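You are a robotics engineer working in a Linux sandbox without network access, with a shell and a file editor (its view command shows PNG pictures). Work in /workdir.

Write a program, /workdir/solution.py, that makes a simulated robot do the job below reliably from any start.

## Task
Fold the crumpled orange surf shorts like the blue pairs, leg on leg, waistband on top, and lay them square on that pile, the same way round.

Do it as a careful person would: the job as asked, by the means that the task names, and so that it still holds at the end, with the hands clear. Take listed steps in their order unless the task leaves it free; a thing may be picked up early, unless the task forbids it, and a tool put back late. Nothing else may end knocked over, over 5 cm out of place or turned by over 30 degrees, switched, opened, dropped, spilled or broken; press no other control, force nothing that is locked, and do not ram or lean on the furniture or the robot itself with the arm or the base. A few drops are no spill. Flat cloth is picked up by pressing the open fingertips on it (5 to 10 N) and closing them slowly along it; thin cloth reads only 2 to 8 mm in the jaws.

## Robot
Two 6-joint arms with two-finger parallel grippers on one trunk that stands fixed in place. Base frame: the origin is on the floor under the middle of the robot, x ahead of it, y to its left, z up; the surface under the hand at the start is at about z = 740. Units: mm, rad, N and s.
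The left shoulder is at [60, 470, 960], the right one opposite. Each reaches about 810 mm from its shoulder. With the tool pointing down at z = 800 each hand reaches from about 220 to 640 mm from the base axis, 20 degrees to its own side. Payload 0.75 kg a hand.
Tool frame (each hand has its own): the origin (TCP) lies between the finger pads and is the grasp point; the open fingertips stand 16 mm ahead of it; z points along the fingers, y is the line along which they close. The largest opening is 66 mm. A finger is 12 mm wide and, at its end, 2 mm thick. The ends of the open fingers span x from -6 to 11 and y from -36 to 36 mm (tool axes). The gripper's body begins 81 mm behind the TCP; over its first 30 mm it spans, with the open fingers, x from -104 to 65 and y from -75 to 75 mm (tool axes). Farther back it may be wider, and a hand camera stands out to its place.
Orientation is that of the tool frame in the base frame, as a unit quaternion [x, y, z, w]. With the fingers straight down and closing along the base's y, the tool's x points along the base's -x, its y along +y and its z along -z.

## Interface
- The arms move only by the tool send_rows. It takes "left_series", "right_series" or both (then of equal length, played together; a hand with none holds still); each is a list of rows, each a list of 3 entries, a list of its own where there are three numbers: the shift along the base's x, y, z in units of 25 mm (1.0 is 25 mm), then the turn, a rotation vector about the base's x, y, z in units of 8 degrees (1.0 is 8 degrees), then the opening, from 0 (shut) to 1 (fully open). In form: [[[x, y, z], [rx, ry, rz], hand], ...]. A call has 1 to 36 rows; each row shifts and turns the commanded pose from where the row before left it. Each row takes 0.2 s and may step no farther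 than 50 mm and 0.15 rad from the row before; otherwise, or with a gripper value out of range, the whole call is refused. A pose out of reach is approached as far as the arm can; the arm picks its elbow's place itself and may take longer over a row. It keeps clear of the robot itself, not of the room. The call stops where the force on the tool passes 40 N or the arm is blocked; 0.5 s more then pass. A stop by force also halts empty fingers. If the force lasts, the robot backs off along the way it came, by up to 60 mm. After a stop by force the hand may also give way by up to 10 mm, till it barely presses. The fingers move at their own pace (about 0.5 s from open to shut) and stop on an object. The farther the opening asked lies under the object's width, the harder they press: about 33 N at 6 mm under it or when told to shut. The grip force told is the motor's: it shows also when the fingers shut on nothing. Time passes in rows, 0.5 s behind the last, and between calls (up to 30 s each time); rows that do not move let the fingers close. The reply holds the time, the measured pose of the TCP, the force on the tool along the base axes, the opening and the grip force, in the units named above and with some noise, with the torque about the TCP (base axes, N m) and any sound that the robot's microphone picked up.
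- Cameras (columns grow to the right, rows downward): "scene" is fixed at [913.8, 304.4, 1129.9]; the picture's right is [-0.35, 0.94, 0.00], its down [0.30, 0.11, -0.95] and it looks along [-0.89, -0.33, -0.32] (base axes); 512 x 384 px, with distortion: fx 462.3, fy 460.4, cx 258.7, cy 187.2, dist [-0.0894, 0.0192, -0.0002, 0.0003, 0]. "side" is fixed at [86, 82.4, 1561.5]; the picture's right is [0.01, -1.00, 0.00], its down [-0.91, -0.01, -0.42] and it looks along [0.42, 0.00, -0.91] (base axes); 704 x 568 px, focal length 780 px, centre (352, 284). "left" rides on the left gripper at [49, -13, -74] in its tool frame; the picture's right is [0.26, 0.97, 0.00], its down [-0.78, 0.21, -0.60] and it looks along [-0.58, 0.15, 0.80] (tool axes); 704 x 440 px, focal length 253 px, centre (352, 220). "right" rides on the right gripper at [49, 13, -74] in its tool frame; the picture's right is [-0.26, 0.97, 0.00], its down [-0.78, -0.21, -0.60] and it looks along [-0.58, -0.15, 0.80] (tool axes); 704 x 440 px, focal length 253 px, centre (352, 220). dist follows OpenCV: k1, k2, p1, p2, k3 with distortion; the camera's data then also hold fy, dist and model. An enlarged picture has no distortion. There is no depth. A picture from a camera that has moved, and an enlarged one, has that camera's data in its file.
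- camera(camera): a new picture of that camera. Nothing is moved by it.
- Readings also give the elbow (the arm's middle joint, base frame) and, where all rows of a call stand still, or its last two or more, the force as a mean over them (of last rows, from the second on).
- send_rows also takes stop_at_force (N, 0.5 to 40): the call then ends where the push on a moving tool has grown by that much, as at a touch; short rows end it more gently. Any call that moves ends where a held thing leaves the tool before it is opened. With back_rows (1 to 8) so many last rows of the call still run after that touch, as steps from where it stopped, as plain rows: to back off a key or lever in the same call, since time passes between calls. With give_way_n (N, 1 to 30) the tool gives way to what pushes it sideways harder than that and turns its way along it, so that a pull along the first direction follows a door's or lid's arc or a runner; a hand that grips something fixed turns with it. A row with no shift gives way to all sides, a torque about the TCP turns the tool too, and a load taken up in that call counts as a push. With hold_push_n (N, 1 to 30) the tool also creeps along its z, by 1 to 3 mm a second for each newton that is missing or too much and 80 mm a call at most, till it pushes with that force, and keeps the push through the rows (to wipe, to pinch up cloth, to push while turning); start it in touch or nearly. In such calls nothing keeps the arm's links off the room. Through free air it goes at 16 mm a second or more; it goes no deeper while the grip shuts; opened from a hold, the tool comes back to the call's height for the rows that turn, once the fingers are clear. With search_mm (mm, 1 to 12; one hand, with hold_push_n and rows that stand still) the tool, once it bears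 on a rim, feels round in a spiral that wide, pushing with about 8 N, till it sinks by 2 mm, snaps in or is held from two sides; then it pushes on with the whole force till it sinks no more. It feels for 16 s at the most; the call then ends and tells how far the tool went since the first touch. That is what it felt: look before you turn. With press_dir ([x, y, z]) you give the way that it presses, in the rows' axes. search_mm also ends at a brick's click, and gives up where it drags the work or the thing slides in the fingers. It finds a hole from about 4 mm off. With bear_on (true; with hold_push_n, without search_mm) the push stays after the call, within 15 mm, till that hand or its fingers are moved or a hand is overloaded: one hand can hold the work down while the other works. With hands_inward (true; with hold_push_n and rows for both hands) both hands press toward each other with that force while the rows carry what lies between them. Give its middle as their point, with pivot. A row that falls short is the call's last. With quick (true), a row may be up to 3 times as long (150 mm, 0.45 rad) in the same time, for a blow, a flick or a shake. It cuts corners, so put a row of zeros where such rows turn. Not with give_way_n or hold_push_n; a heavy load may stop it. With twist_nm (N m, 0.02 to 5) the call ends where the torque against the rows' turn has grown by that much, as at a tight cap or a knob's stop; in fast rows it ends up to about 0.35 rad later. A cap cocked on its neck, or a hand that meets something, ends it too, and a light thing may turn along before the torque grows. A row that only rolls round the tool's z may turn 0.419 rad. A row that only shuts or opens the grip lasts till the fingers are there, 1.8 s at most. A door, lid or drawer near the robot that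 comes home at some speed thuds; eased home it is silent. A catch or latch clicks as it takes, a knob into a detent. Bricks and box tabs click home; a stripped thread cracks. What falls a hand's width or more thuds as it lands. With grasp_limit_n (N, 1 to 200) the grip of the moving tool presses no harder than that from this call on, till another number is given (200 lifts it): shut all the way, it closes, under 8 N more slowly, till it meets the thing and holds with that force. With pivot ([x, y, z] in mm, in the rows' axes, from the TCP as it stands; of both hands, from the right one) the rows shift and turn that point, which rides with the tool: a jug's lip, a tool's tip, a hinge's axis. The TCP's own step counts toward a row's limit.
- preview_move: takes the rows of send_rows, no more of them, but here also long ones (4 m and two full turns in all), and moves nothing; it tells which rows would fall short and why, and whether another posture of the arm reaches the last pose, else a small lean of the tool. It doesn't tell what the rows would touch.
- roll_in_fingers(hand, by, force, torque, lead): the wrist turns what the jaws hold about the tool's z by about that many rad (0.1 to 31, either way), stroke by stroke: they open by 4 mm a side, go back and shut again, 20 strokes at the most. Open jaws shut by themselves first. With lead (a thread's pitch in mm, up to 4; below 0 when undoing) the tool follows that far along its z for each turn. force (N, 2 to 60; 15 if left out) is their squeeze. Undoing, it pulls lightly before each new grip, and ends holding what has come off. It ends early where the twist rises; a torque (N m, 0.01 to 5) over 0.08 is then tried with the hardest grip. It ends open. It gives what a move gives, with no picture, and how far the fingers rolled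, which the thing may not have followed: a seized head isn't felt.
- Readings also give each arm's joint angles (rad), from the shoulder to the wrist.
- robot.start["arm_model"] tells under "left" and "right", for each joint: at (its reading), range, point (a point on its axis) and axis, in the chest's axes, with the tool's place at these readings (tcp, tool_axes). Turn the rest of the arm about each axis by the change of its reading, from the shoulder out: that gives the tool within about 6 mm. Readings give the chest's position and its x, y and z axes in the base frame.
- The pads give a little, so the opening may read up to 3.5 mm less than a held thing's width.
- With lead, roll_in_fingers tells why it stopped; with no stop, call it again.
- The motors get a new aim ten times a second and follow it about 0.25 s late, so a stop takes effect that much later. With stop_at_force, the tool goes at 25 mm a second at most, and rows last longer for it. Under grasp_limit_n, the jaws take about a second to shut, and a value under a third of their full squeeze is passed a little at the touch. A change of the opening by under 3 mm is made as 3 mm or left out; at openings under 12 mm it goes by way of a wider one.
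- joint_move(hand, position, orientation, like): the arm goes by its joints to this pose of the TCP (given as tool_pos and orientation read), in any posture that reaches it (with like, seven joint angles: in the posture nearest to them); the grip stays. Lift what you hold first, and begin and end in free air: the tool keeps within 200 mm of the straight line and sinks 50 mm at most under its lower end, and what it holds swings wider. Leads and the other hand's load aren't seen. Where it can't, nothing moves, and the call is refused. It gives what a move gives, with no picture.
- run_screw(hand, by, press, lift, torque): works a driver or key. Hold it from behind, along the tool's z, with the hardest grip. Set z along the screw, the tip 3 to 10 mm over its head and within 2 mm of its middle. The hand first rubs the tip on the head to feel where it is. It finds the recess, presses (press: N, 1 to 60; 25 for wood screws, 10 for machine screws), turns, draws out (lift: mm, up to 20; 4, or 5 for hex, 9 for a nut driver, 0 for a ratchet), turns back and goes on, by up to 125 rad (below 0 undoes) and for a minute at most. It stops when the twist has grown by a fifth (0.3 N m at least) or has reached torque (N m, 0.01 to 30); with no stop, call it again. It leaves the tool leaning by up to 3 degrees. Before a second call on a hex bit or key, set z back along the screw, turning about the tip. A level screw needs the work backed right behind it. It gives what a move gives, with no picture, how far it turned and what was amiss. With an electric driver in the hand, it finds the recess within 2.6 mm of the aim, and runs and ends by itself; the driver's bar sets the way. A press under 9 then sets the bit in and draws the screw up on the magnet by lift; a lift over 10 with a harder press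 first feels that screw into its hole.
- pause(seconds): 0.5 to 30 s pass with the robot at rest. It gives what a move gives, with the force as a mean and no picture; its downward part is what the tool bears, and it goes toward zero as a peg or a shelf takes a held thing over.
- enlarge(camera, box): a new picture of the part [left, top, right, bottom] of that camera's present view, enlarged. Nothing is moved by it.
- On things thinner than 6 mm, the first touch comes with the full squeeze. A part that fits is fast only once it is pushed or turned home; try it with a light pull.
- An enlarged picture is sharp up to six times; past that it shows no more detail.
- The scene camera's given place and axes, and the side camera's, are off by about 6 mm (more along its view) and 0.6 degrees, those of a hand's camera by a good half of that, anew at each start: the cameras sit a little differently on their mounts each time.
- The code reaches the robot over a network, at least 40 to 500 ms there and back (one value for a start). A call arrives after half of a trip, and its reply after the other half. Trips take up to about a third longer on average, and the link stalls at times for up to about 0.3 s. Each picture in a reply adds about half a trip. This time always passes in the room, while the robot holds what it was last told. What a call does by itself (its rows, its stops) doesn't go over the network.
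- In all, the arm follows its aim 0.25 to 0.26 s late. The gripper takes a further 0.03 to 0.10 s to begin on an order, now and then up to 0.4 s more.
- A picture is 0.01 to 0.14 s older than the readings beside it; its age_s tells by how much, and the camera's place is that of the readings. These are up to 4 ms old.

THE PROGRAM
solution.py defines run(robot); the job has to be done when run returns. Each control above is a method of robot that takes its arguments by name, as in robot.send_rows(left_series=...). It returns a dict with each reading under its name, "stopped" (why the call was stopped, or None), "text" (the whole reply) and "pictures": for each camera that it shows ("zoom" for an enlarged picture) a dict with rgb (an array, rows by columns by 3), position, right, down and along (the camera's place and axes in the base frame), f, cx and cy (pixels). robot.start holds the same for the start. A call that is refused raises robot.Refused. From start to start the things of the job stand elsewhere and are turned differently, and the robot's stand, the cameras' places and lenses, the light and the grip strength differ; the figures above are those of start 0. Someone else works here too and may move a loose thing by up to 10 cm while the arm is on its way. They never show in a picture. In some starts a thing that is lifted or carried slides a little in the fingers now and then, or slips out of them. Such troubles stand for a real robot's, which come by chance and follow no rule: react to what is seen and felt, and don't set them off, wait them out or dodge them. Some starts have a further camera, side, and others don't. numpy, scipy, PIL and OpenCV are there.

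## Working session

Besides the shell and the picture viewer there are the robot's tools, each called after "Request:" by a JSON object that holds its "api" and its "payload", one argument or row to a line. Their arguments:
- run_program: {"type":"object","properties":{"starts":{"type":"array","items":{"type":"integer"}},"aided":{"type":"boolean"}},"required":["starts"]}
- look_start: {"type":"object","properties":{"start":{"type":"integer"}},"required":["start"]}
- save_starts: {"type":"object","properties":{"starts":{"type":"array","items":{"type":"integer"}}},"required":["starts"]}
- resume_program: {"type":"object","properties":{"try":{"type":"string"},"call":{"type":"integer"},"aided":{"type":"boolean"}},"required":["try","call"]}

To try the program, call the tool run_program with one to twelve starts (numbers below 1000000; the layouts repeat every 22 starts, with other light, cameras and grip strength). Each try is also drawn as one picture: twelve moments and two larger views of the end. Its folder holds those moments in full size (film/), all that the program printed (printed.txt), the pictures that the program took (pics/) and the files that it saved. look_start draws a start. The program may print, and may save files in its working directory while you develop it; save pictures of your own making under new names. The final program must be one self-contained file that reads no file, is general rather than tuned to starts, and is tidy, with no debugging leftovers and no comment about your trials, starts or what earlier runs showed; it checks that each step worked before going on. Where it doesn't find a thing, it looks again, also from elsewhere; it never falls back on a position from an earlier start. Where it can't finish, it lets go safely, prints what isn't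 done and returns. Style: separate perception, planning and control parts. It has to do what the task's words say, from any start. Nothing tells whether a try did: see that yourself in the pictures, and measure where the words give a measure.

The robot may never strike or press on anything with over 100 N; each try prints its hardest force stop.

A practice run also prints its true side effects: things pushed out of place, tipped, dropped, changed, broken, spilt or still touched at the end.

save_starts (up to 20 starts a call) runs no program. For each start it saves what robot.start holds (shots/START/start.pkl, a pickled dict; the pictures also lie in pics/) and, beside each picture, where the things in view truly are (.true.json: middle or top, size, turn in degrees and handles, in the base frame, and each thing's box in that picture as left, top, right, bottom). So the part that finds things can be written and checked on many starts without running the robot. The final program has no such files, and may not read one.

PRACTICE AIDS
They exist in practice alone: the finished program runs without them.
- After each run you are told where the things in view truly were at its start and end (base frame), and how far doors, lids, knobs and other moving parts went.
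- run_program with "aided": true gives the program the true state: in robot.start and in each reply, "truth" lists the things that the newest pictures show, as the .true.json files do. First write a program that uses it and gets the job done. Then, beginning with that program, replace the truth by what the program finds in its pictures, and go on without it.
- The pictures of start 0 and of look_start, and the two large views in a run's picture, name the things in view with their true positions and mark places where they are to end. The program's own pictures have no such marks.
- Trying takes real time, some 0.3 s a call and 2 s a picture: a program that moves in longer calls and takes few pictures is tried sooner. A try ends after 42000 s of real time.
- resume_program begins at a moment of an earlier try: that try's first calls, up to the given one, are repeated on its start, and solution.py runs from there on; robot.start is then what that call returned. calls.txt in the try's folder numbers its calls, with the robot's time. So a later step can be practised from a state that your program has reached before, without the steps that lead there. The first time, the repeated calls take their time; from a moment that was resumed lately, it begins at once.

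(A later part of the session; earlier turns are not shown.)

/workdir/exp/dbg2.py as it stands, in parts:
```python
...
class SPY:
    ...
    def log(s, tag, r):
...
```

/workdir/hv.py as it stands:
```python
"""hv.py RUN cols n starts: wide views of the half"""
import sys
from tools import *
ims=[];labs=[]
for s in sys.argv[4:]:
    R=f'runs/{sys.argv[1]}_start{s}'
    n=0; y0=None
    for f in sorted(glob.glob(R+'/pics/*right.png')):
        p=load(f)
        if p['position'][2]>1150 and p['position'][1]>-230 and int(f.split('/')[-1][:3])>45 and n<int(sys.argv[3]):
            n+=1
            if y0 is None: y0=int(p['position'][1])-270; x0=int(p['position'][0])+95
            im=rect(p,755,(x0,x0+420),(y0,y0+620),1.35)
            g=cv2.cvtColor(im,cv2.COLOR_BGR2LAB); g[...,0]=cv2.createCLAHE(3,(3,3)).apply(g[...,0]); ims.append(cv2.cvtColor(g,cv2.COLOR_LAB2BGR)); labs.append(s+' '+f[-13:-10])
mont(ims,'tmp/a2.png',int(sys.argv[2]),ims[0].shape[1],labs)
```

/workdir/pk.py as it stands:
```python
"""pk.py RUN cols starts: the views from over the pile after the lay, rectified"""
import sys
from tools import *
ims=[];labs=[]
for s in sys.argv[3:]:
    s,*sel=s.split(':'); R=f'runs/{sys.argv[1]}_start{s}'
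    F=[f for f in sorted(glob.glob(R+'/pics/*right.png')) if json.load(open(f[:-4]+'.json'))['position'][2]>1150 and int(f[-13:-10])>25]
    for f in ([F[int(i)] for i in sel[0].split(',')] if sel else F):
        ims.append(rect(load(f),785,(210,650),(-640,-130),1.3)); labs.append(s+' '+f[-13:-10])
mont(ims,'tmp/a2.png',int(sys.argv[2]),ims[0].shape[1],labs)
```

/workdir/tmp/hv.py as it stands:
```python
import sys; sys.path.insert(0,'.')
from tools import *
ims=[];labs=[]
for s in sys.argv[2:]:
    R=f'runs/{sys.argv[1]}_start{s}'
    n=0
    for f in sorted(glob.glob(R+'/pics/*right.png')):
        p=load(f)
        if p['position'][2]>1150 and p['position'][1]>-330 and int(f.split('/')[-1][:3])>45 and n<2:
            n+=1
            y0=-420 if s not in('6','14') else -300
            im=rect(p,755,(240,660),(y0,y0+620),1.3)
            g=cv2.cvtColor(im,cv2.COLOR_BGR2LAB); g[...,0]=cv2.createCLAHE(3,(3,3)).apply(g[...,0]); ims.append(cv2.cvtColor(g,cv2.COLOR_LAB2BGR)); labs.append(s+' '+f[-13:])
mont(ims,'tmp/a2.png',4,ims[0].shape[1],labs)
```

Request:
{"api": "run_program", "payload": {
  "starts": [79,72,85,76,78,66,70,71,84,82,74,87],
  "aided": true
}}

```text
start 79: the program ran to its end; ended at 238 s after 170 calls; force stops 0; side effects: none; picture: runs/042_start79/film.png
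truly, at the start (base frame, mm): orange surf shorts middle [498.0, 135.0, 767.0], its own corners (two of the hem, then the upper outer ends) [[531.0, 88.0, 741.0], [556.0, 210.0, 741.0], [545.0, 153.0, 753.0], [584.0, 112.0, 741.0]], the middle of its top edge [557.0, 265.0, 774.0], 24% lying open; folded blue shorts middle [486.0, -360.0, 764.0], turned -89.0 degrees; folded blue shorts middle [478.0, -363.0, 748.0], turned -91.0 degrees
truly, at the end (base frame, mm): orange surf shorts middle [465.0, -342.0, 784.0], its own corners (two of the hem, then the upper outer ends) [[566.0, -476.0, 773.0], [550.0, -504.0, 785.0], [582.0, -395.0, 780.0], [578.0, -414.0, 809.0]], the middle of its top edge [600.0, -235.0, 801.0], 27% lying open
variant 0; pile 344 -204 err 4 -1, 4 -4, -0 -10; draw -19 -163; waist True 5.1/23; pinch lean 0 5.1/23 6.1/16; wipe z 762; 
 half t110 turn -8 x 345 gap 376 W -14 192 O 478 305 side 505 | err N -21 16 W 5 26 O 479 262 , 456 285 dW 21 top 812; roll -3.6; pinch lean 14 0.0/18 8.0/25; LET GO 0.0/17 7.7/24; wipe z 762; draw 0 54; 
 half t169 turn -11 x 373 gap 378 W -9 188 O 495 315 side 520 | err N -20 25 W 4 30 O 492 295 , 445 296 dW 32 top 795; roll -4.2; pinch lean 13 6.1/4 8.6/33; span 186 3.2/33 7.4/29; laid 7.0/28; 
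g 232 100 K 58 -22 t44 N 232 -192 L304; g 212 137 K 54 -13 t37 N 252 -159 L256; g 184 170 K 59 -4 t27 N 277 -117 L196; g 142 182 K 65 -15 t13 N 309 -72 L136; g 97 172 K 69 -39 t0 N 321 -39 L96; g 61 189 K 47 -23 t-2 N 297 -13 L48; g 44 212 K 21 1 t-0 N 267 3 L16; g 35 222 K 10 12 t0 N 257 12 L4; 
 over 3 -21 4 -24 hems 225 true 7 -24 -1 -27 off | O 217 275, O 198 290, W 234 186, W 232 206, N 254 27 top 815 t 221.6; draw -3 -32; 
 over 4 -23 3 -15 hems 226 true 6 -23 -2 -16 OK | O 217 275, O 201 301, W 234 192, W 230 212, N 255 34 top 817 t 229.6; draw -2 -22; 
 over 4 -22 2 -13 hems 225 true 7 -23 -3 -14 OK | O 217 275, O 200 303, W 234 194, W 230 213, N 255 35 top 817 t 237.6; The shorts lie folded on the pile.

start 72: the program ran to its end; ended at 155 s after 135 calls; force stops 0; side effects: none; picture: runs/042_start72/film.png
truly, at the start (base frame, mm): orange surf shorts middle [447.0, 39.0, 767.0], its own corners (two of the hem, then the upper outer ends) [[496.0, 9.0, 741.0], [471.0, 130.0, 741.0], [483.0, 74.0, 753.0], [535.0, 52.0, 741.0]], the middle of its top edge [450.0, 181.0, 773.0], 24% lying open
truly, at the end (base frame, mm): orange surf shorts middle [434.0, -394.0, 783.0], its own corners (two of the hem, then the upper outer ends) [[497.0, -554.0, 783.0], [525.0, -537.0, 771.0], [569.0, -446.0, 776.0], [564.0, -443.0, 812.0]], the middle of its top edge [567.0, -275.0, 797.0], 29% lying open
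variant 0; pile 294 -254 err -4 0, -5 11, 10 -7; waist True 4.2/23; pinch lean 0 4.2/23 6.8/19; wipe z 762; draw 0 46; 
 half t98 turn -2 x 290 gap 388 W -1 187 O 460 293 side 472 | err N -19 22 W 5 18 O 468 259 , 491 243 dW 14 top 811; roll 2.3; pinch lean 2 3.8/24 7.2/18; span 179 3.5/23 5.8/16; laid 5.5/15; 
g 223 94 K 37 -33 t50 N 192 -218 L352; g 231 141 K 38 8 t51 N 189 -181 L312; g 239 189 K 49 62 t54 N 192 -132 L268; g 232 229 K 55 95 t52 N 206 -96 L220; g 180 249 K 40 83 t37 N 242 -69 L168; g 130 247 K 32 60 t25 N 264 -47 L116; g 82 234 K 25 35 t13 N 279 -24 L64; g 48 220 K 23 18 t5 N 274 -4 L24; g 30 214 K 21 10 t1 N 270 7 L8; 
 over -19 12 2 -18 hems 250 true -12 -3 -10 -21 OK | O 199 296, O 228 278, W 271 195, W 266 191, N 272 24 top 817 t 147.1; draw -1 -26; 
 over -18 10 1 -14 hems 246 true -11 -3 -10 -14 OK | O 197 303, O 226 286, W 271 196, W 266 193, N 272 25 top 818 t 154.4; The shorts lie folded on the pile.

start 85: the program ran to its end; ended at 169 s after 132 calls; force stops 0; side effects: none; picture: runs/042_start85/film.png
truly, at the start (base frame, mm): orange surf shorts middle [452.0, 200.0, 767.0], its own corners (two of the hem, then the upper outer ends) [[504.0, 173.0, 741.0], [469.0, 293.0, 741.0], [486.0, 237.0, 753.0], [539.0, 219.0, 741.0]], the middle of its top edge [445.0, 342.0, 773.0], 24% lying open; folded blue shorts middle [436.0, -310.0, 764.0], turned -89.0 degrees; folded blue shorts middle [428.0, -313.0, 748.0], turned -91.0 degrees
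truly, at the end (base frame, mm): orange surf shorts middle [431.0, -287.0, 783.0], its own corners (two of the hem, then the upper outer ends) [[459.0, -442.0, 777.0], [495.0, -442.0, 774.0], [589.0, -341.0, 779.0], [569.0, -341.0, 810.0]], the middle of its top edge [583.0, -170.0, 799.0], 31% lying open
variant 0; pile 294 -154 err 5 7, 4 8, 8 -6; draw 2 -119; waist True 4.2/24; pinch lean 6 4.2/24 5.0/24; wipe z 762; draw 0 57; 
 half t109 turn -2 x 292 gap 384 W 2 189 O 456 291 side 465 | err N -9 10 W 5 8 O 461 256 , 479 252 dW 13 top 809; roll 0.6; pinch lean 12 7.3/9 9.0/16; span 182 6.2/6 8.4/16; laid 8.4/15; 
g 227 97 K 46 -10 t53 N 206 -224 L332; g 236 144 K 51 34 t55 N 202 -184 L292; g 241 197 K 67 92 t58 N 208 -131 L264; g 220 230 K 59 105 t51 N 222 -99 L216; g 170 242 K 41 88 t38 N 253 -76 L164; g 120 236 K 29 62 t25 N 276 -52 L112; g 70 221 K 22 34 t12 N 298 -25 L60; g 37 207 K 19 15 t3 N 293 -2 L20; g 22 204 K 17 11 t0 N 290 9 L8; 
 over 4 14 4 -11 hems 215 true 4 14 -3 -29 off | O 161 288, O 199 283, W 291 191, W 271 191, N 288 20 top 817 t 161.4; draw -1 -19; 
 over 5 14 4 -10 hems 211 true 4 14 -4 -26 off | O 160 290, O 196 291, W 291 191, W 271 191, N 288 20 top 817 t 169.0; The shorts lie folded on the pile.

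start 76: the program ran to its end; ended at 136 s after 115 calls; force stops 0; side effects: none; picture: runs/042_start76/film.png
truly, at the start (base frame, mm): orange surf shorts middle [464.0, 24.0, 767.0], its own corners (two of the hem, then the upper outer ends) [[505.0, -16.0, 741.0], [507.0, 108.0, 741.0], [507.0, 51.0, 753.0], [553.0, 18.0, 741.0]], the middle of its top edge [498.0, 163.0, 773.0], 24% lying open; folded blue shorts middle [436.0, -410.0, 764.0], turned -89.0 degrees; folded blue shorts middle [428.0, -413.0, 748.0], turned -91.0 degrees
truly, at the end (base frame, mm): orange surf shorts middle [420.0, -395.0, 783.0], its own corners (two of the hem, then the upper outer ends) [[479.0, -560.0, 774.0], [503.0, -553.0, 782.0], [566.0, -453.0, 777.0], [552.0, -437.0, 811.0]], the middle of its top edge [555.0, -275.0, 797.0], 30% lying open
variant 0; pile 294 -254 err 4 -2, 4 -7, -3 -4; waist True 3.7/21; pinch lean 0 3.7/20 6.0/20; wipe z 762; draw 0 51; 
 half t83 turn -5 x 290 gap 384 W 1 185 O 477 304 side 490 | err N -19 19 W 2 10 O 466 290 , 470 273 dW 16 top 809; roll -4.4; pinch lean 4 9.2/26 10.6/27; span 197 8.1/23 7.1/19; laid 6.9/18; 
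g 237 103 K 58 -17 t49 N 216 -199 L316; g 223 141 K 59 -3 t44 N 234 -173 L272; g 201 178 K 60 16 t37 N 255 -132 L212; g 162 200 K 55 13 t26 N 279 -96 L160; g 111 201 K 54 -8 t11 N 297 -57 L100; g 70 206 K 44 -11 t4 N 299 -29 L60; g 47 233 K 17 17 t6 N 271 -9 L28; g 25 233 K 12 15 t1 N 263 9 L4; 
 over -4 -7 -4 -9 hems 224 true 5 -10 -11 -10 OK | O 179 307, O 203 299, W 268 203, W 254 187, N 260 25 top 817 t 129.3; draw -2 -17; 
 over -3 -8 -3 -10 hems 220 true 5 -10 -11 -9 OK | O 179 308, O 204 302, W 268 203, W 255 187, N 260 25 top 816 t 136.3; The shorts lie folded on the pile.

start 78: the program ran to its end; ended at 169 s after 114 calls; force stops 0; side effects: none; picture: runs/042_start78/film.png
truly, at the start (base frame, mm): orange surf shorts middle [491.0, 3.0, 767.0], its own corners (two of the hem, then the upper outer ends) [[534.0, -34.0, 741.0], [529.0, 90.0, 741.0], [532.0, 32.0, 753.0], [580.0, 2.0, 741.0]], the middle of its top edge [517.0, 144.0, 773.0], 24% lying open; folded blue shorts middle [436.0, -410.0, 764.0], turned -89.0 degrees; folded blue shorts middle [428.0, -413.0, 748.0], turned -91.0 degrees
truly, at the end (base frame, mm): orange surf shorts middle [415.0, -394.0, 782.0], its own corners (two of the hem, then the upper outer ends) [[451.0, -567.0, 781.0], [484.0, -554.0, 786.0], [572.0, -440.0, 779.0], [555.0, -439.0, 809.0]], the middle of its top edge [557.0, -273.0, 801.0], 31% lying open
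variant 0; pile 294 -254 err 10 2, 10 -10, -6 -9; waist True 3.3/30; pinch lean 0 3.3/31 6.2/18; wipe z 762; draw 0 77; 
 half t107 turn -5 x 294 gap 381 W -3 187 O 470 299 side 485 | err N -20 0 W 0 -4 O 449 278 , 464 263 dW 10 top 801; roll -4.3; pinch lean 4 3.7/33 7.5/18; span 194 3.5/33 7.5/17; laid 6.8/16; 
g 240 93 K 61 -19 t48 N 244 -220 L320; g 201 114 K 52 -33 t37 N 275 -202 L276; g 174 144 K 49 -24 t30 N 290 -164 L224; g 153 183 K 41 2 t26 N 287 -117 L176; g 123 214 K 28 26 t21 N 288 -72 L116; g 80 221 K 19 19 t12 N 297 -40 L72; g 48 226 K 10 19 t6 N 292 -13 L36; g 26 226 K 3 17 t3 N 279 5 L12; g 20 225 K 3 15 t1 N 278 9 L4; 
 over 14 -6 -3 -2 hems 201 true 16 -3 -5 -2 off | O 151 315, O 184 302, W 274 190, W 257 189, N 262 23 top 816 t 167.9; The shorts lie folded on the pile.

start 66: the program ran to its end; ended at 187 s after 124 calls; force stops 0; side effects: none; picture: runs/042_start66/film.png
truly, at the start (base frame, mm): orange surf shorts middle [443.0, 123.0, 767.0], its own corners (two of the hem, then the upper outer ends) [[492.0, 92.0, 741.0], [467.0, 214.0, 741.0], [479.0, 158.0, 753.0], [531.0, 136.0, 741.0]], the middle of its top edge [446.0, 265.0, 773.0], 24% lying open; folded blue shorts middle [436.0, -410.0, 764.0], turned -89.0 degrees; folded blue shorts middle [428.0, -413.0, 748.0], turned -91.0 degrees
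truly, at the end (base frame, mm): orange surf shorts middle [420.0, -390.0, 784.0], its own corners (two of the hem, then the upper outer ends) [[491.0, -532.0, 774.0], [500.0, -557.0, 783.0], [557.0, -455.0, 780.0], [543.0, -444.0, 813.0]], the middle of its top edge [560.0, -277.0, 795.0], 29% lying open
variant 0; pile 294 -254 err 0 0, 0 -0, 1 2; waist True 4.1/31; pinch lean 8 4.1/31 7.8/30; wipe z 762; draw 0 56; 
 half t111 turn -5 x 289 gap 389 W -9 188 O 464 296 side 485 | err N -17 11 W 7 10 O 463 274 , 461 285 dW 20 top 812; roll -1.1; pinch lean 1 3.6/31 6.6/23; span 196 3.6/31 6.5/22; laid 6.3/22; 
g 236 109 K 61 -17 t49 N 229 -208 L308; g 208 140 K 50 -12 t40 N 248 -180 L264; g 188 179 K 47 14 t36 N 256 -135 L212; g 167 214 K 42 46 t32 N 259 -92 L160; g 126 233 K 30 47 t22 N 286 -56 L116; g 77 221 K 24 20 t10 N 300 -30 L60; g 41 208 K 22 -1 t1 N 291 -6 L28; g 25 217 K 11 8 t0 N 275 7 L8; 
 over -5 -7 8 -29 hems 228 true 5 -14 2 -29 off | O 192 274, O 202 288, W 260 194, W 247 182, N 264 19 top 819 t 169.4; draw -3 -37; 
 over 1 -8 6 -13 hems 225 true 8 -13 -1 -13 OK | O 192 280, O 201 304, W 259 203, W 245 192, N 265 26 top 818 t 178.0; draw -2 -21; 
 over 2 -9 4 -10 hems 224 true 9 -13 -2 -11 OK | O 192 280, O 200 306, W 259 205, W 245 193, N 265 27 top 818 t 186.4; The shorts lie folded on the pile.

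start 70: the program ran to its end; ended at 169 s after 125 calls; force stops 0; side effects: none; picture: runs/042_start70/film.png
truly, at the start (base frame, mm): orange surf shorts middle [513.0, 61.0, 767.0], its own corners (two of the hem, then the upper outer ends) [[543.0, 11.0, 741.0], [577.0, 131.0, 741.0], [562.0, 75.0, 753.0], [597.0, 32.0, 741.0]], the middle of its top edge [582.0, 186.0, 773.0], 24% lying open; folded blue shorts middle [436.0, -410.0, 764.0], turned -89.0 degrees; folded blue shorts middle [428.0, -413.0, 748.0], turned -91.0 degrees
truly, at the end (base frame, mm): orange surf shorts middle [422.0, -394.0, 784.0], its own corners (two of the hem, then the upper outer ends) [[457.0, -558.0, 781.0], [510.0, -534.0, 785.0], [569.0, -444.0, 776.0], [564.0, -437.0, 812.0]], the middle of its top edge [566.0, -267.0, 793.0], 31% lying open
variant 0; pile 294 -254 err -3 -3, -4 3, 5 -3; draw -22 -74; waist True 3.9/33; pinch lean 0 3.9/33 4.2/20; wipe z 762; draw 0 53; 
 half t113 turn -0 x 259 gap 391 W 9 187 O 459 293 side 463 | err N -18 7 W 1 -1 O 439 269 , 464 243 dW 10 top 813; roll -1.2; pinch lean 1 8.7/28 10.1/31; span 197 7.0/22 7.0/20; laid 6.7/20; 
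g 237 108 K 49 -17 t52 N 202 -208 L324; g 228 150 K 43 9 t50 N 202 -179 L292; g 228 198 K 53 62 t52 N 205 -131 L252; g 212 233 K 50 91 t47 N 214 -88 L204; g 164 249 K 37 80 t35 N 244 -66 L152; g 113 246 K 25 53 t22 N 269 -48 L100; g 64 232 K 20 26 t10 N 280 -22 L48; g 36 224 K 17 13 t4 N 272 -4 L20; g 23 222 K 14 10 t1 N 268 4 L4; 
 over -2 10 -2 1 hems 219 true 5 -7 -5 -10 OK | O 157 307, O 211 284, W 271 195, W 267 188, N 271 18 top 819 t 168.6; The shorts lie folded on the pile.

start 71: the program ran to its end; ended at 169 s after 122 calls; force stops 0; side effects: none; picture: runs/042_start71/film.png
truly, at the start (base frame, mm): orange surf shorts middle [480.0, 6.0, 767.0], its own corners (two of the hem, then the upper outer ends) [[526.0, -30.0, 741.0], [514.0, 94.0, 741.0], [520.0, 37.0, 753.0], [570.0, 9.0, 741.0]], the middle of its top edge [499.0, 147.0, 773.0], 24% lying open; folded blue shorts middle [436.0, -410.0, 764.0], turned -89.0 degrees; folded blue shorts middle [428.0, -413.0, 748.0], turned -91.0 degrees
truly, at the end (base frame, mm): orange surf shorts middle [427.0, -393.0, 783.0], its own corners (two of the hem, then the upper outer ends) [[465.0, -562.0, 778.0], [485.0, -544.0, 784.0], [569.0, -447.0, 780.0], [560.0, -443.0, 811.0]], the middle of its top edge [572.0, -272.0, 793.0], 29% lying open
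variant 0; pile 294 -254 err -0 3, -1 7, 5 -6; waist True 4.6/33; pinch lean 0 4.6/32 4.1/33; wipe z 762; draw 0 48; 
 half t111 turn -1 x 282 gap 388 W 4 183 O 461 294 side 471 | err N -9 12 W 3 8 O 464 265 , 471 246 dW 9 top 811; roll 0.8; pinch lean 1 6.7/18 7.0/28; span 184 4.1/32 6.4/26; laid 6.1/26; 
g 228 95 K 46 -21 t52 N 194 -209 L344; g 236 144 K 49 24 t54 N 189 -171 L308; g 246 191 K 62 77 t57 N 192 -125 L276; g 238 230 K 61 105 t53 N 205 -86 L228; g 189 252 K 47 92 t39 N 239 -63 L180; g 138 249 K 38 68 t27 N 267 -48 L128; g 88 233 K 31 38 t14 N 279 -26 L72; g 51 218 K 29 17 t5 N 278 -6 L28; g 30 212 K 27 8 t-0 N 275 9 L8; 
 over -1 6 1 -4 hems 217 true 3 -1 -4 2 OK | O 165 310, O 186 292, W 271 197, W 262 193, N 277 22 top 818 t 168.7; The shorts lie folded on the pile.

start 84: the program ran to its end; ended at 186 s after 139 calls; force stops 0; side effects: none; picture: runs/042_start84/film.png
truly, at the start (base frame, mm): orange surf shorts middle [476.0, 24.0, 767.0], its own corners (two of the hem, then the upper outer ends) [[518.0, -16.0, 741.0], [519.0, 108.0, 741.0], [519.0, 50.0, 753.0], [565.0, 18.0, 741.0]], the middle of its top edge [509.0, 162.0, 773.0], 24% lying open; folded blue shorts middle [436.0, -410.0, 764.0], turned -89.0 degrees; folded blue shorts middle [428.0, -413.0, 748.0], turned -91.0 degrees
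truly, at the end (base frame, mm): orange surf shorts middle [427.0, -398.0, 784.0], its own corners (two of the hem, then the upper outer ends) [[516.0, -532.0, 773.0], [513.0, -558.0, 771.0], [543.0, -472.0, 779.0], [534.0, -465.0, 820.0]], the middle of its top edge [567.0, -295.0, 797.0], 27% lying open
variant 0; pile 294 -254 err -3 3, -4 13, 10 -5; waist True 4.6/19; pinch lean 0 4.6/18 5.1/19; wipe z 762; draw 0 48; 
 half t107 turn -6 x 300 gap 386 W -11 183 O 476 303 side 502 | err N -19 17 W -4 28 O 491 262 , 472 271 dW 22 top 802; roll 2.3; pinch lean 2 4.7/6 8.4/29; span 188 4.2/5 6.8/23; laid 6.7/23; 
g 229 102 K 59 -29 t49 N 212 -205 L324; g 230 146 K 54 -1 t48 N 209 -173 L288; g 218 192 K 54 45 t48 N 209 -126 L244; g 214 234 K 54 89 t46 N 216 -81 L200; g 165 248 K 41 78 t33 N 250 -59 L152; g 116 243 K 31 58 t21 N 268 -34 L104; g 68 224 K 24 29 t10 N 267 -14 L44; g 46 217 K 22 15 t4 N 258 -1 L16; g 34 213 K 21 9 t0 N 257 8 L4; 
 over -15 -15 4 -34 hems 250 true -8 -15 -10 -35 off | O 217 274, O 219 282, W 244 200, W 242 195, N 263 23 top 823 t 161.6; draw -1 -42; 
 over -12 -10 2 -16 hems 235 true -3 -8 -14 -13 OK | O 217 282, O 215 304, W 245 217, W 237 210, N 270 40 top 825 t 169.8; draw -1 -24; 
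 over -11 -6 -1 -9 hems 232 true -2 -6 -16 -6 OK | O 217 282, O 213 307, W 245 222, W 236 215, N 272 46 top 825 t 177.7; draw -1 -17; 
 over -11 -6 -1 -10 hems 232 true -2 -6 -16 -6 OK | O 217 282, O 213 308, W 245 222, W 236 215, N 272 46 top 825 t 185.3; The shorts lie folded on the pile.

start 82: the program ran to its end; ended at 162 s after 108 calls; force stops 0; side effects: none; picture: runs/042_start82/film.png
truly, at the start (base frame, mm): orange surf shorts middle [455.0, 94.0, 767.0], its own corners (two of the hem, then the upper outer ends) [[507.0, 70.0, 741.0], [468.0, 187.0, 741.0], [487.0, 133.0, 753.0], [541.0, 117.0, 741.0]], the middle of its top edge [441.0, 236.0, 773.0], 24% lying open; folded blue shorts middle [436.0, -410.0, 764.0], turned -89.0 degrees; folded blue shorts middle [428.0, -413.0, 748.0], turned -91.0 degrees
truly, at the end (base frame, mm): orange surf shorts middle [416.0, -396.0, 783.0], its own corners (two of the hem, then the upper outer ends) [[471.0, -562.0, 773.0], [475.0, -558.0, 793.0], [566.0, -448.0, 777.0], [552.0, -435.0, 812.0]], the middle of its top edge [558.0, -271.0, 790.0], 30% lying open
variant 0; pile 294 -254 err 4 -3, 4 -5, -1 -10; waist True 4.5/33; pinch lean 0 4.5/33 6.2/25; wipe z 762; draw 0 71; 
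 half t104 turn -5 x 278 gap 383 W -5 184 O 464 296 side 483 | err N -22 -2 W 1 3 O 463 270 , 450 269 dW 17 top 811; roll -4.5; pinch lean 4 8.4/10 7.0/28; span 194 3.4/33 6.7/28; laid 6.4/27; 
g 239 97 K 57 -19 t47 N 234 -208 L320; g 207 122 K 50 -26 t38 N 256 -189 L272; g 186 163 K 57 -6 t33 N 267 -142 L212; g 160 201 K 51 26 t27 N 279 -91 L156; g 109 200 K 42 -3 t12 N 290 -55 L100; g 75 219 K 24 11 t9 N 294 -30 L64; g 46 220 K 17 8 t3 N 285 -8 L28; g 25 226 K 7 12 t1 N 270 8 L4; 
 over -2 -7 -2 -8 hems 205 true -2 -10 -5 -7 OK | O 171 310, O 175 306, W 268 198, W 255 185, N 263 21 top 818 t 161.5; The shorts lie folded on the pile.

start 74: the program ran to its end; ended at 152 s after 115 calls; force stops 0; side effects: none; picture: runs/042_start74/film.png
truly, at the start (base frame, mm): orange surf shorts middle [451.0, 93.0, 767.0], its own corners (two of the hem, then the upper outer ends) [[491.0, 52.0, 741.0], [497.0, 176.0, 741.0], [495.0, 118.0, 753.0], [539.0, 84.0, 741.0]], the middle of its top edge [489.0, 231.0, 773.0], 24% lying open; folded blue shorts middle [436.0, -410.0, 764.0], turned -89.0 degrees; folded blue shorts middle [428.0, -413.0, 748.0], turned -91.0 degrees; shallow washing basket middle [770.0, 550.0, 775.0], turned -90.0 degrees
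truly, at the end (base frame, mm): orange surf shorts middle [431.0, -397.0, 783.0], its own corners (two of the hem, then the upper outer ends) [[465.0, -562.0, 773.0], [477.0, -571.0, 780.0], [585.0, -449.0, 779.0], [561.0, -442.0, 813.0]], the middle of its top edge [580.0, -277.0, 789.0], 30% lying open
variant 0; pile 294 -254 err 5 3, 5 3, 2 -10; waist True 4.8/30; pinch lean 12 4.8/30 4.6/31; wipe z 762; draw 0 57; 
 half t97 turn -2 x 277 gap 387 W 6 181 O 475 302 side 484 | err N -21 13 W -4 8 O 475 277 , 468 283 dW 25 top 800; roll 0.4; pinch lean 0 7.8/23 11.1/29; span 191 6.8/20 6.6/16; laid 6.5/15; 
g 236 96 K 49 -15 t54 N 188 -207 L344; g 242 143 K 59 23 t57 N 188 -175 L312; g 253 195 K 73 80 t58 N 200 -123 L264; g 227 223 K 70 86 t50 N 223 -98 L216; g 178 238 K 59 69 t36 N 253 -71 L168; g 128 235 K 50 45 t23 N 275 -49 L112; g 80 221 K 47 19 t10 N 293 -24 L60; g 45 209 K 46 2 t1 N 290 -1 L24; g 30 217 K 35 8 t-0 N 281 9 L8; 
 over -5 7 4 3 hems 198 true -3 9 0 2 OK | O 165 310, O 177 319, W 287 199, W 263 192, N 285 27 top 818 t 151.6; The shorts lie folded on the pile.

start 87: the program ran to its end; ended at 188 s after 139 calls; force stops 0; side effects: none; picture: runs/042_start87/film.png
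truly, at the start (base frame, mm): orange surf shorts middle [482.0, 81.0, 767.0], its own corners (two of the hem, then the upper outer ends) [[515.0, 34.0, 741.0], [541.0, 155.0, 741.0], [529.0, 99.0, 753.0], [568.0, 58.0, 741.0]], the middle of its top edge [542.0, 210.0, 773.0], 24% lying open; folded blue shorts middle [436.0, -360.0, 764.0], turned -89.0 degrees; folded blue shorts middle [428.0, -363.0, 748.0], turned -91.0 degrees
truly, at the end (base frame, mm): orange surf shorts middle [417.0, -343.0, 783.0], its own corners (two of the hem, then the upper outer ends) [[497.0, -472.0, 774.0], [498.0, -506.0, 781.0], [575.0, -390.0, 781.0], [538.0, -408.0, 808.0]], the middle of its top edge [551.0, -241.0, 809.0], 30% lying open
variant 0; pile 294 -204 err 9 2, 9 -11, -9 -9; draw 0 -89; waist True 4.2/28; pinch lean 0 4.2/27 4.8/33; wipe z 762; draw 0 63; 
 half t120 turn -8 x 289 gap 383 W -11 183 O 483 308 side 510 | err N -28 14 W -5 17 O 476 287 , 455 300 dW 27 top 802; roll -4.7; pinch lean 5 7.3/12 10.3/32; span 183 3.4/33 7.6/23; laid 6.7/21; 
g 232 97 K 61 -7 t45 N 244 -191 L300; g 209 130 K 58 -17 t34 N 274 -163 L248; g 171 151 K 63 -28 t19 N 322 -119 L184; g 126 150 K 67 -43 t5 N 353 -69 L144; g 80 141 K 73 -61 t-7 N 331 -31 L88; g 52 183 K 35 -31 t-5 N 307 -6 L52; g 39 208 K 17 -6 t-3 N 283 7 L24; g 32 226 K 2 12 t-0 N 267 15 L4; 
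 over 5 -12 -1 -23 hems 215 true 5 -1 -2 -25 off | O 201 267, O 199 292, W 277 186, W 239 202, N 257 38 top 817 t 171.9; draw -4 -31; 
 over 5 -10 -2 -14 hems 211 true 5 -0 -4 -14 OK | O 199 271, O 198 303, W 278 188, W 240 205, N 256 40 top 816 t 179.8; draw -3 -22; 
 over 5 -12 -4 -15 hems 211 true 5 -1 -5 -12 OK | O 198 271, O 198 305, W 277 190, W 240 207, N 256 41 top 816 t 187.8; The shorts lie folded on the pile.
```

```bash
cd /workdir && cp -r src tmp/src_042 2>/dev/null; python pk.py 042 4 79:-1 72:-1 85:-1 76:-1 78:-1 66:-1 70:-1 71:-1 84:-1 82:-1 74:-1 87:-1 && cp tmp/a2.png tmp/a1.png && python hv.py 042 4 1 79 72 85 76 78 66 70 71 84 82 74 87
```

```text
(no output)
```

View /workdir/tmp/a1.png

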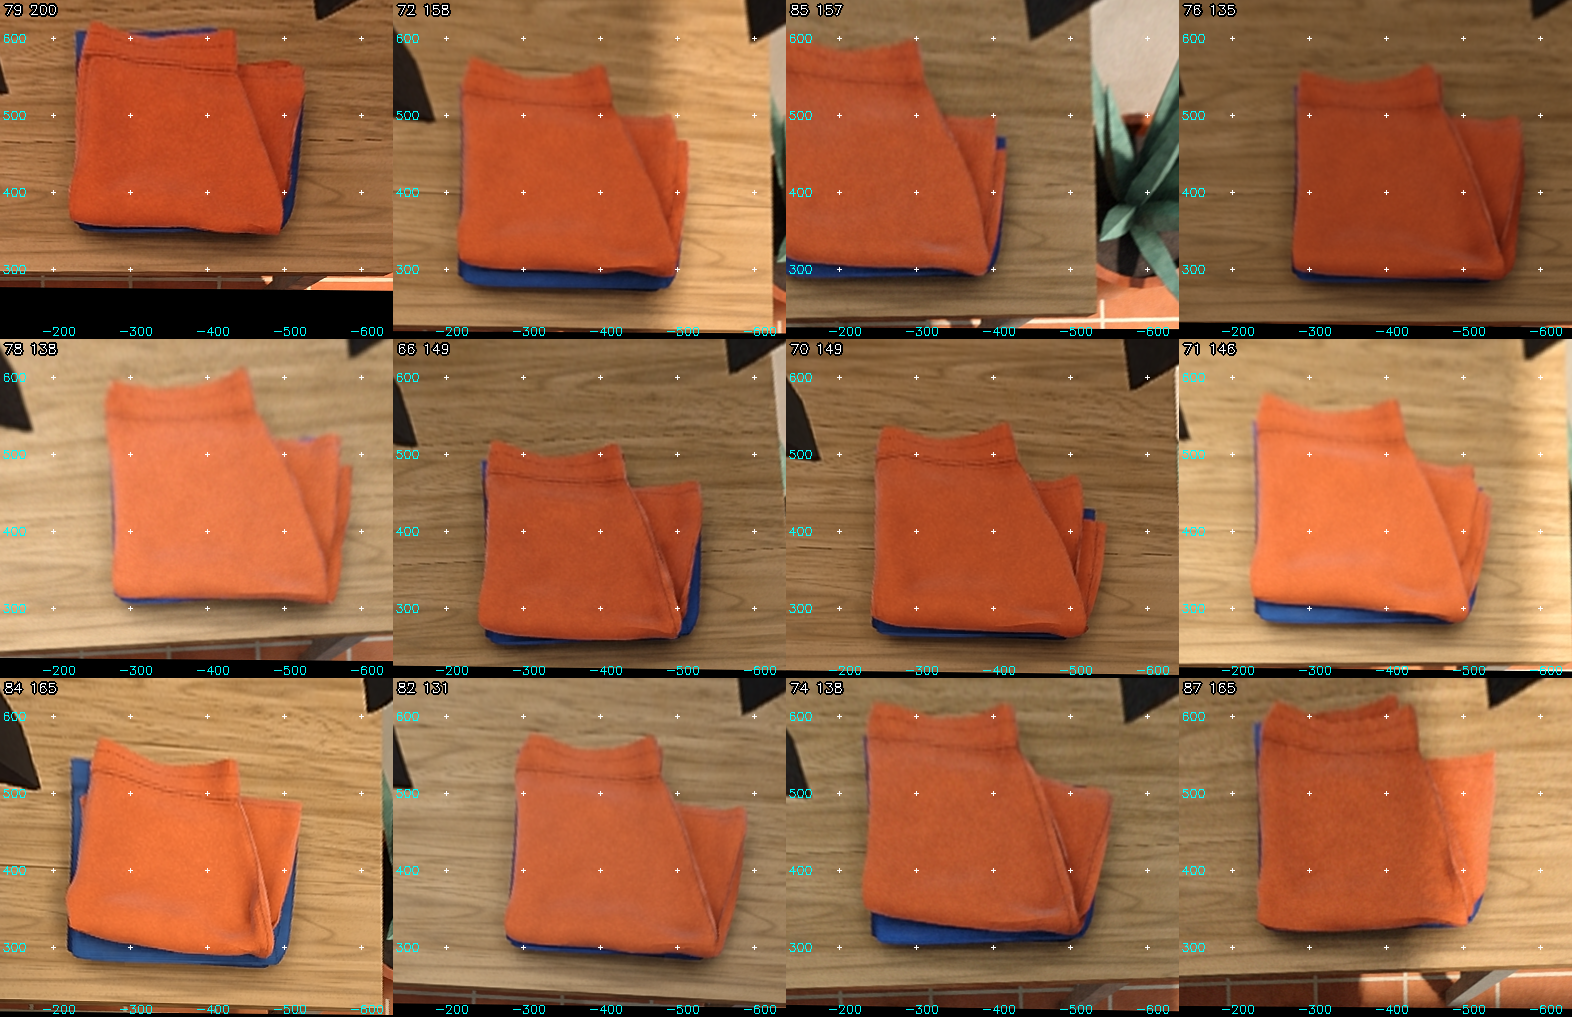

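View /workdir/tmp/a2.png

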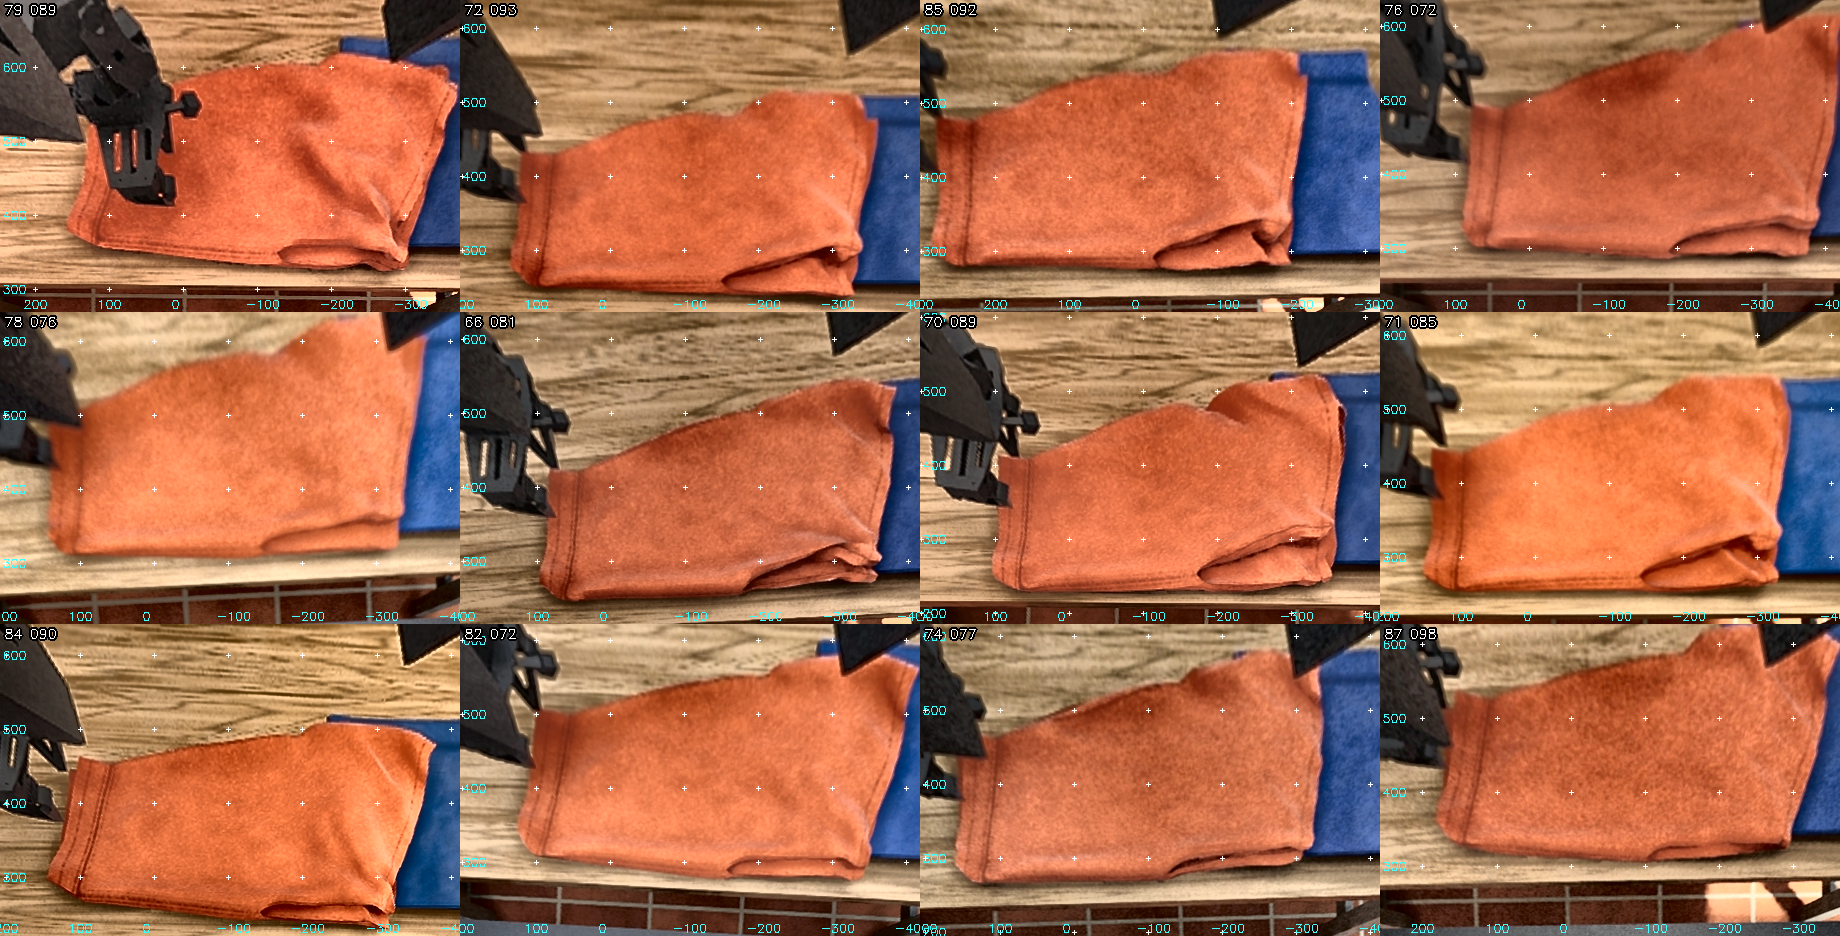

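```bash
cd /workdir && cat > tmp/reg.py <<'E'
import re,glob,sys,numpy as np, itertools
np.set_printoptions(suppress=True,precision=2,linewidth=200)
SET={'040':(256,277),'041':(254,278),'042':(253,278)}
rows=[];names=[]
for d in sorted(glob.glob('runs/04[012]_start*')):
    s=open(d+'/printed.txt').read(); h=re.findall(r'half t\d+ turn (\S+) x (\S+) gap (\S+) W (\S+) (\S+) O (\S+) (\S+) side (\S+) \| err N (\S+) (\S+) W (\S+) (\S+)',s)
    o=re.search(r'over (\S+) (\S+) (\S+) (\S+) hems (\S+) true (\S+) (\S+) (\S+) (\S+) \S+ \| O (\S+) (\S+), O (\S+) (\S+), W (\S+) (\S+), W (\S+) (\S+), N (\S+) (\S+)',s)
    g=re.findall(r'g (-?\d+) (-?\d+) K (-?\d+) (-?\d+) t(-?\d+) N (-?\d+) (-?\d+)',s)
    if not(h and o) or d.endswith('041_start57'): continue
    h=np.array(h[-1],float); o=np.array(o.groups(),float); g=np.array(g[-1],float); F,H=SET[d[5:8]]; t=g[4]
    span=float(re.search(r'span (\d+)',s)[1]); roll=float(re.findall(r'roll (\S+);',s)[-1])
    rows.append(dict(turn=h[0],x=h[1],gap=h[2],Wd=h[3],Wo=h[4],D=np.hypot(h[5],h[6]),side=h[7],span=span,roll=roll,
      width=o[2]+o[3]-1.4*(H-F-25),WN=(o[13]+o[15])/2-o[17]-(H-F-25)-3.1*t,length=o[5]+o[6]-(F-253),plen=o[0]+o[1]-(F-253),hems=o[4]-(g[0]-30),skew=g[0]-g[2]-3.7*t,two=d[5:8]!='040')); names.append(d[5:])
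X={k:np.array([r[k] for r in rows],float) for k in rows[0]}; feats=['turn','x','gap','Wd','Wo','D','side','span','roll','two']
for y in ('width','WN','length','plen','hems','skew'):
    print(y,'mean %.1f sd %.1f'%(X[y].mean(),X[y].std())); res=[]
    for n in (1,2):
        r=[]
        for c in itertools.combinations(feats,n):
            A=np.c_[np.ones(len(rows)),np.array([X[k]-X[k].mean() for k in c]).T]; b=np.linalg.lstsq(A,X[y],rcond=None)[0]; r.append((np.std(X[y]-A@b),c,b[1:]))
        for e,c,b in sorted(r,key=lambda q:q[0])[:3]: print('   %.1f'%e,c,b)
print({k:round(X[k].mean(),1) for k in feats},len(rows))
E
python tmp/reg.py
```

```text
width mean -9.1 sd 10.0
   6.0 ('Wd',) [1.12]
   8.0 ('turn',) [2.3]
   8.8 ('x',) [-0.21]
   5.9 ('Wd', 'roll') [ 1.15 -0.48]
   5.9 ('Wd', 'Wo') [ 1.11 -0.32]
   5.9 ('Wd', 'two') [ 1.11 -1.83]
WN mean -5.6 sd 6.4
   5.9 ('two',) [-5.5]
   5.9 ('x',) [-0.11]
   6.2 ('turn',) [0.62]
   5.2 ('x', 'two') [-0.12 -5.75]
   5.4 ('x', 'Wo') [-0.16  0.96]
   5.6 ('turn', 'two') [ 0.64 -5.57]
length mean -3.5 sd 12.9
   12.4 ('roll',) [-1.46]
   12.8 ('Wd',) [0.18]
   12.9 ('gap',) [-0.15]
   12.2 ('side', 'roll') [-0.22 -2.19]
   12.2 ('turn', 'roll') [ 1.06 -2.05]
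   12.3 ('Wd', 'roll') [ 0.28 -1.62]
plen mean -1.5 sd 10.9
   9.3 ('turn',) [2.15]
   9.4 ('side',) [-0.4]
   9.4 ('Wd',) [0.76]
   8.8 ('side', 'roll') [-0.56 -1.56]
   8.9 ('D', 'side') [ 0.5  -0.77]
   8.9 ('turn', 'roll') [ 2.77 -1.28]
hems mean 220.1 sd 13.7
   12.2 ('Wd',) [-0.88]
   13.0 ('turn',) [-1.61]
   13.2 ('x',) [0.16]
   11.1 ('turn', 'roll') [-3.21  3.34]
   11.1 ('Wd', 'roll') [-1.01  2.11]
   11.8 ('turn', 'D') [-3.29 -0.6 ]
skew mean 13.3 sd 9.5
   7.3 ('Wd',) [-0.84]
   8.2 ('turn',) [-1.83]
   8.5 ('side',) [0.31]
   6.7 ('Wd', 'Wo') [-0.8   1.06]
   6.9 ('Wd', 'two') [-0.87 -4.95]
   7.1 ('Wd', 'roll') [-0.8  -0.71]
{'turn': np.float64(-3.5), 'x': np.float64(295.1), 'gap': np.float64(384.3), 'Wd': np.float64(-0.9), 'Wo': np.float64(186.2), 'D': np.float64(556.1), 'side': np.float64(483.0), 'span': np.float64(189.0), 'roll': np.float64(-1.6), 'two': np.float64(0.6)} 33
```

```bash
cd /workdir && grep -l "PILE MOVED" runs/*/printed.txt; echo ---; grep -o '![0-9]* t=[^;]*' runs/03[6-9]*/printed.txt runs/04*/printed.txt | cut -c1-170; echo ---; grep -o 'Not done.*' runs/03[7-9]*/printed.txt runs/04*/printed.txt | cut -c1-170; echo ---; cat > tmp/moved.py <<'E'
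import json,glob,numpy as np
for d in sorted(glob.glob('runs/03[6-9]_*')+glob.glob('runs/04*')):
    try: L=[json.loads(l) for l in open(d+'/log.jsonl')]
    except Exception: continue
    first=None
    for r in L:
        if min(r['left_tool_pos'][2],r['right_tool_pos'][2])<775: break
        for t in r.get('truth',[]):
            if t['name'].startswith('orange'):
                c=np.array(t['centre'][:2])
                if first is None: first=c
                elif np.linalg.norm(c-first)>6: print(d,r['call'],r['time'],(c-first).round()); first=c
E
python tmp/moved.py
```

```text
runs/021_start6/printed.txt
runs/032_start19/printed.txt
runs/032_start2/printed.txt
runs/034_start0/printed.txt
runs/034_start13/printed.txt
runs/034_start14/printed.txt
runs/034_start18/printed.txt
runs/034_start21/printed.txt
runs/036_start7/printed.txt
runs/037_start15/printed.txt
runs/038_start11/printed.txt
---
runs/037_start6/printed.txt:!188 t=237.2 right hand out of reach, row 8 (row 8: the arm would meet the robot's body
runs/037_start6/printed.txt:!189 t=238.1 right hand out of reach, row 1 (row 1: the arm would meet the robot's body
runs/037_start6/printed.txt:!190 t=239.2 right hand out of reach, row 1 (row 1: the arm would meet the robot's body
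runs/037_start6/printed.txt:!191 t=240.1 right hand out of reach, row 1 (row 1: the arm would meet the robot's body
runs/037_start6/printed.txt:!192 t=241.2 right hand out of reach, row 1 (row 1: the arm would meet the robot's body
runs/037_start6/printed.txt:!193 t=242.2 right hand out of reach, row 1 (row 1: the arm would meet the robot's body
runs/037_start6/printed.txt:!194 t=243.2 right hand out of reach, row 1 (row 1: the arm would meet the robot's body
runs/037_start6/printed.txt:!195 t=244.2 right hand out of reach, row 1 (row 1: the arm would meet the robot's body
runs/037_start6/printed.txt:!196 t=245.2 right hand out of reach, row 1 (row 1: the arm would meet the robot's body
runs/037_start6/printed.txt:!197 t=246.2 right hand out of reach, row 1 (row 1: the arm would meet the robot's body
runs/037_start6/printed.txt:!198 t=247.2 right hand out of reach, row 1 (row 1: the arm would meet the robot's body
runs/037_start6/printed.txt:!199 t=248.2 right hand out of reach, row 1 (row 1: the arm would meet the robot's body
runs/037_start6/printed.txt:!200 t=249.3 right hand out of reach, row 1 (row 1: the arm would meet the robot's body
runs/037_start6/printed.txt:!201 t=250.4 right hand out of reach, row 1 (row 1: the arm would meet the robot's body
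runs/037_start6/printed.txt:!202 t=251.4 right hand out of reach, row 1 (row 1: the arm would meet the robot's body
runs/037_start6/printed.txt:!203 t=252.3 right hand out of reach, row 1 (row 1: the arm would meet the robot's body
runs/037_start6/printed.txt:!204 t=253.3 right hand out of reach, row 1 (row 1: the arm would meet the robot's body
runs/037_start6/printed.txt:!205 t=254.3 right hand out of reach, row 1 (row 1: the arm would meet the robot's body
runs/037_start6/printed.txt:!206 t=255.3 right hand out of reach, row 1 (row 1: the arm would meet the robot's body
runs/037_start6/printed.txt:!207 t=256.4 right hand out of reach, row 1 (row 1: the arm would meet the robot's body
runs/037_start6/printed.txt:!208 t=257.4 right hand out of reach, row 1 (row 1: the arm would meet the robot's body
runs/037_start6/printed.txt:!209 t=258.3 right hand out of reach, row 1 (row 1: the arm would meet the robot's body
runs/038_start18/printed.txt:!76 t=92.5 right hand out of reach, row 6 (row 6: joint 2 at its end (1 is at the shoulder)
runs/038_start18/printed.txt:!77 t=93.7 right hand out of reach, row 1 (row 1: joint 2 at its end (1 is at the shoulder)
runs/038_start18/printed.txt:!78 t=94.7 right hand out of reach, row 1 (row 1: joint 2 at its end (1 is at the shoulder)
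runs/038_start18/printed.txt:!79 t=96.6 right hand out of reach, row 5 (row 5: joint 2 at its end (1 is at the shoulder)
runs/038_start18/printed.txt:!81 t=101.0 right hand out of reach, row 5 (row 5: the arm is stretched
runs/038_start18/printed.txt:!108 t=132.2 stopped in row 1 (left h the force on the tool passed its limit at 49 N (the readings
runs/038_start19/printed.txt:!97 t=98.9 right hand out of reach, row 1 (row 1: the arm would meet the other arm
---
runs/037_start1/printed.txt:Not done: the shorts lie folded on the pile, but off its right edge by -32 mm
runs/037_start11/printed.txt:Not done: the shorts do not lie leg on leg
runs/037_start13/printed.txt:Not done: the shorts do not lie leg on leg
runs/037_start14/printed.txt:Not done: the shorts do not lie leg on leg
runs/037_start15/printed.txt:Not done: the shorts lie folded on the pile, but off its near edge by 30 mm, right edge by -34 mm
runs/037_start18/printed.txt:Not done: the shorts do not lie leg on leg
runs/037_start21/printed.txt:Not done: the shorts do not lie leg on leg
runs/037_start4/printed.txt:Not done: the shorts lie folded on the pile, but off its far edge by 17 mm, right edge by -33 mm
runs/037_start6/printed.txt:Not done: the shorts lie folded on the pile, but off its near edge by 57 mm, left edge by 177 mm
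runs/037_start7/printed.txt:Not done: the shorts lie folded on the pile, but off its near edge by 51 mm
runs/038_start11/printed.txt:Not done: the shorts lie folded on the pile, but off its near edge by 26 mm, right edge by -32 mm
runs/038_start13/printed.txt:Not done: the shorts lie folded on the pile, but off its left edge by 19 mm, right edge by -26 mm
runs/038_start14/printed.txt:Not done: the shorts lie folded on the pile, but off its near edge by 23 mm, right edge by -36 mm
runs/038_start15/printed.txt:Not done: the shorts lie folded on the pile, but off its right edge by -33 mm
runs/038_start18/printed.txt:Not done: the shorts do not lie leg on leg
runs/038_start19/printed.txt:Not done: the shorts lie folded on the pile, but off its far edge by 24 mm
runs/038_start21/printed.txt:Not done: the shorts lie folded on the pile, but off its near edge by 16 mm
runs/038_start3/printed.txt:Not done: the shorts lie folded on the pile, but off its far edge by 25 mm, right edge by -28 mm
runs/038_start6/printed.txt:Not done: the shorts lie folded on the pile, but off its far edge by 23 mm, left edge by 17 mm, right edge by -58 mm
runs/038_start7/printed.txt:Not done: the shorts lie folded on the pile, but off its near edge by 22 mm, left edge by 16 mm
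runs/039_start26/printed.txt:Not done: the shorts lie folded on the pile, but differ from it: near edge by 18 mm, left edge by -31 mm
runs/039_start28/printed.txt:Not done: the shorts lie folded on the pile, but differ from it: near edge by -28 mm, far edge by 15 mm
runs/039_start34/printed.txt:Not done: the shorts lie folded on the pile, but differ from it: far edge by 16 mm
runs/040_start35/printed.txt:Not done: the shorts lie folded on the pile, but differ from it: far edge by 18 mm
runs/040_start41/printed.txt:Not done: the shorts lie folded on the pile, but differ from it: far edge by 26 mm
runs/041_start35/printed.txt:Not done: the shorts lie folded on the pile, but differ from it: width by -29 mm
runs/041_start44/printed.txt:Not done: the shorts lie folded on the pile, but differ from it: near edge by 26 mm, far edge by -44 mm
runs/041_start48/printed.txt:Not done: the shorts lie folded on the pile, but differ from it: near edge by 26 mm
runs/041_start50/printed.txt:Not done: the shorts lie folded on the pile, but differ from it: near edge by 45 mm, far edge by -39 mm
runs/041_start54/printed.txt:Not done: the shorts do not lie leg on leg
runs/041_start56/printed.txt:Not done: the shorts do not lie leg on leg
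runs/041_start57/printed.txt:Not done: the shorts lie folded on the pile, but differ from it: near edge by 51 mm, left edge by 179 mm, length by 37 mm, width by 191 mm
---Traceback (most recent call last):
  File "/workdir/tmp/moved.py", line 7, in <module>
    if min(r['left_tool_pos'][2],r['right_tool_pos'][2])<775: break
           ~^^^^^^^^^^^^^^^^^
KeyError: 'left_tool_pos'
```

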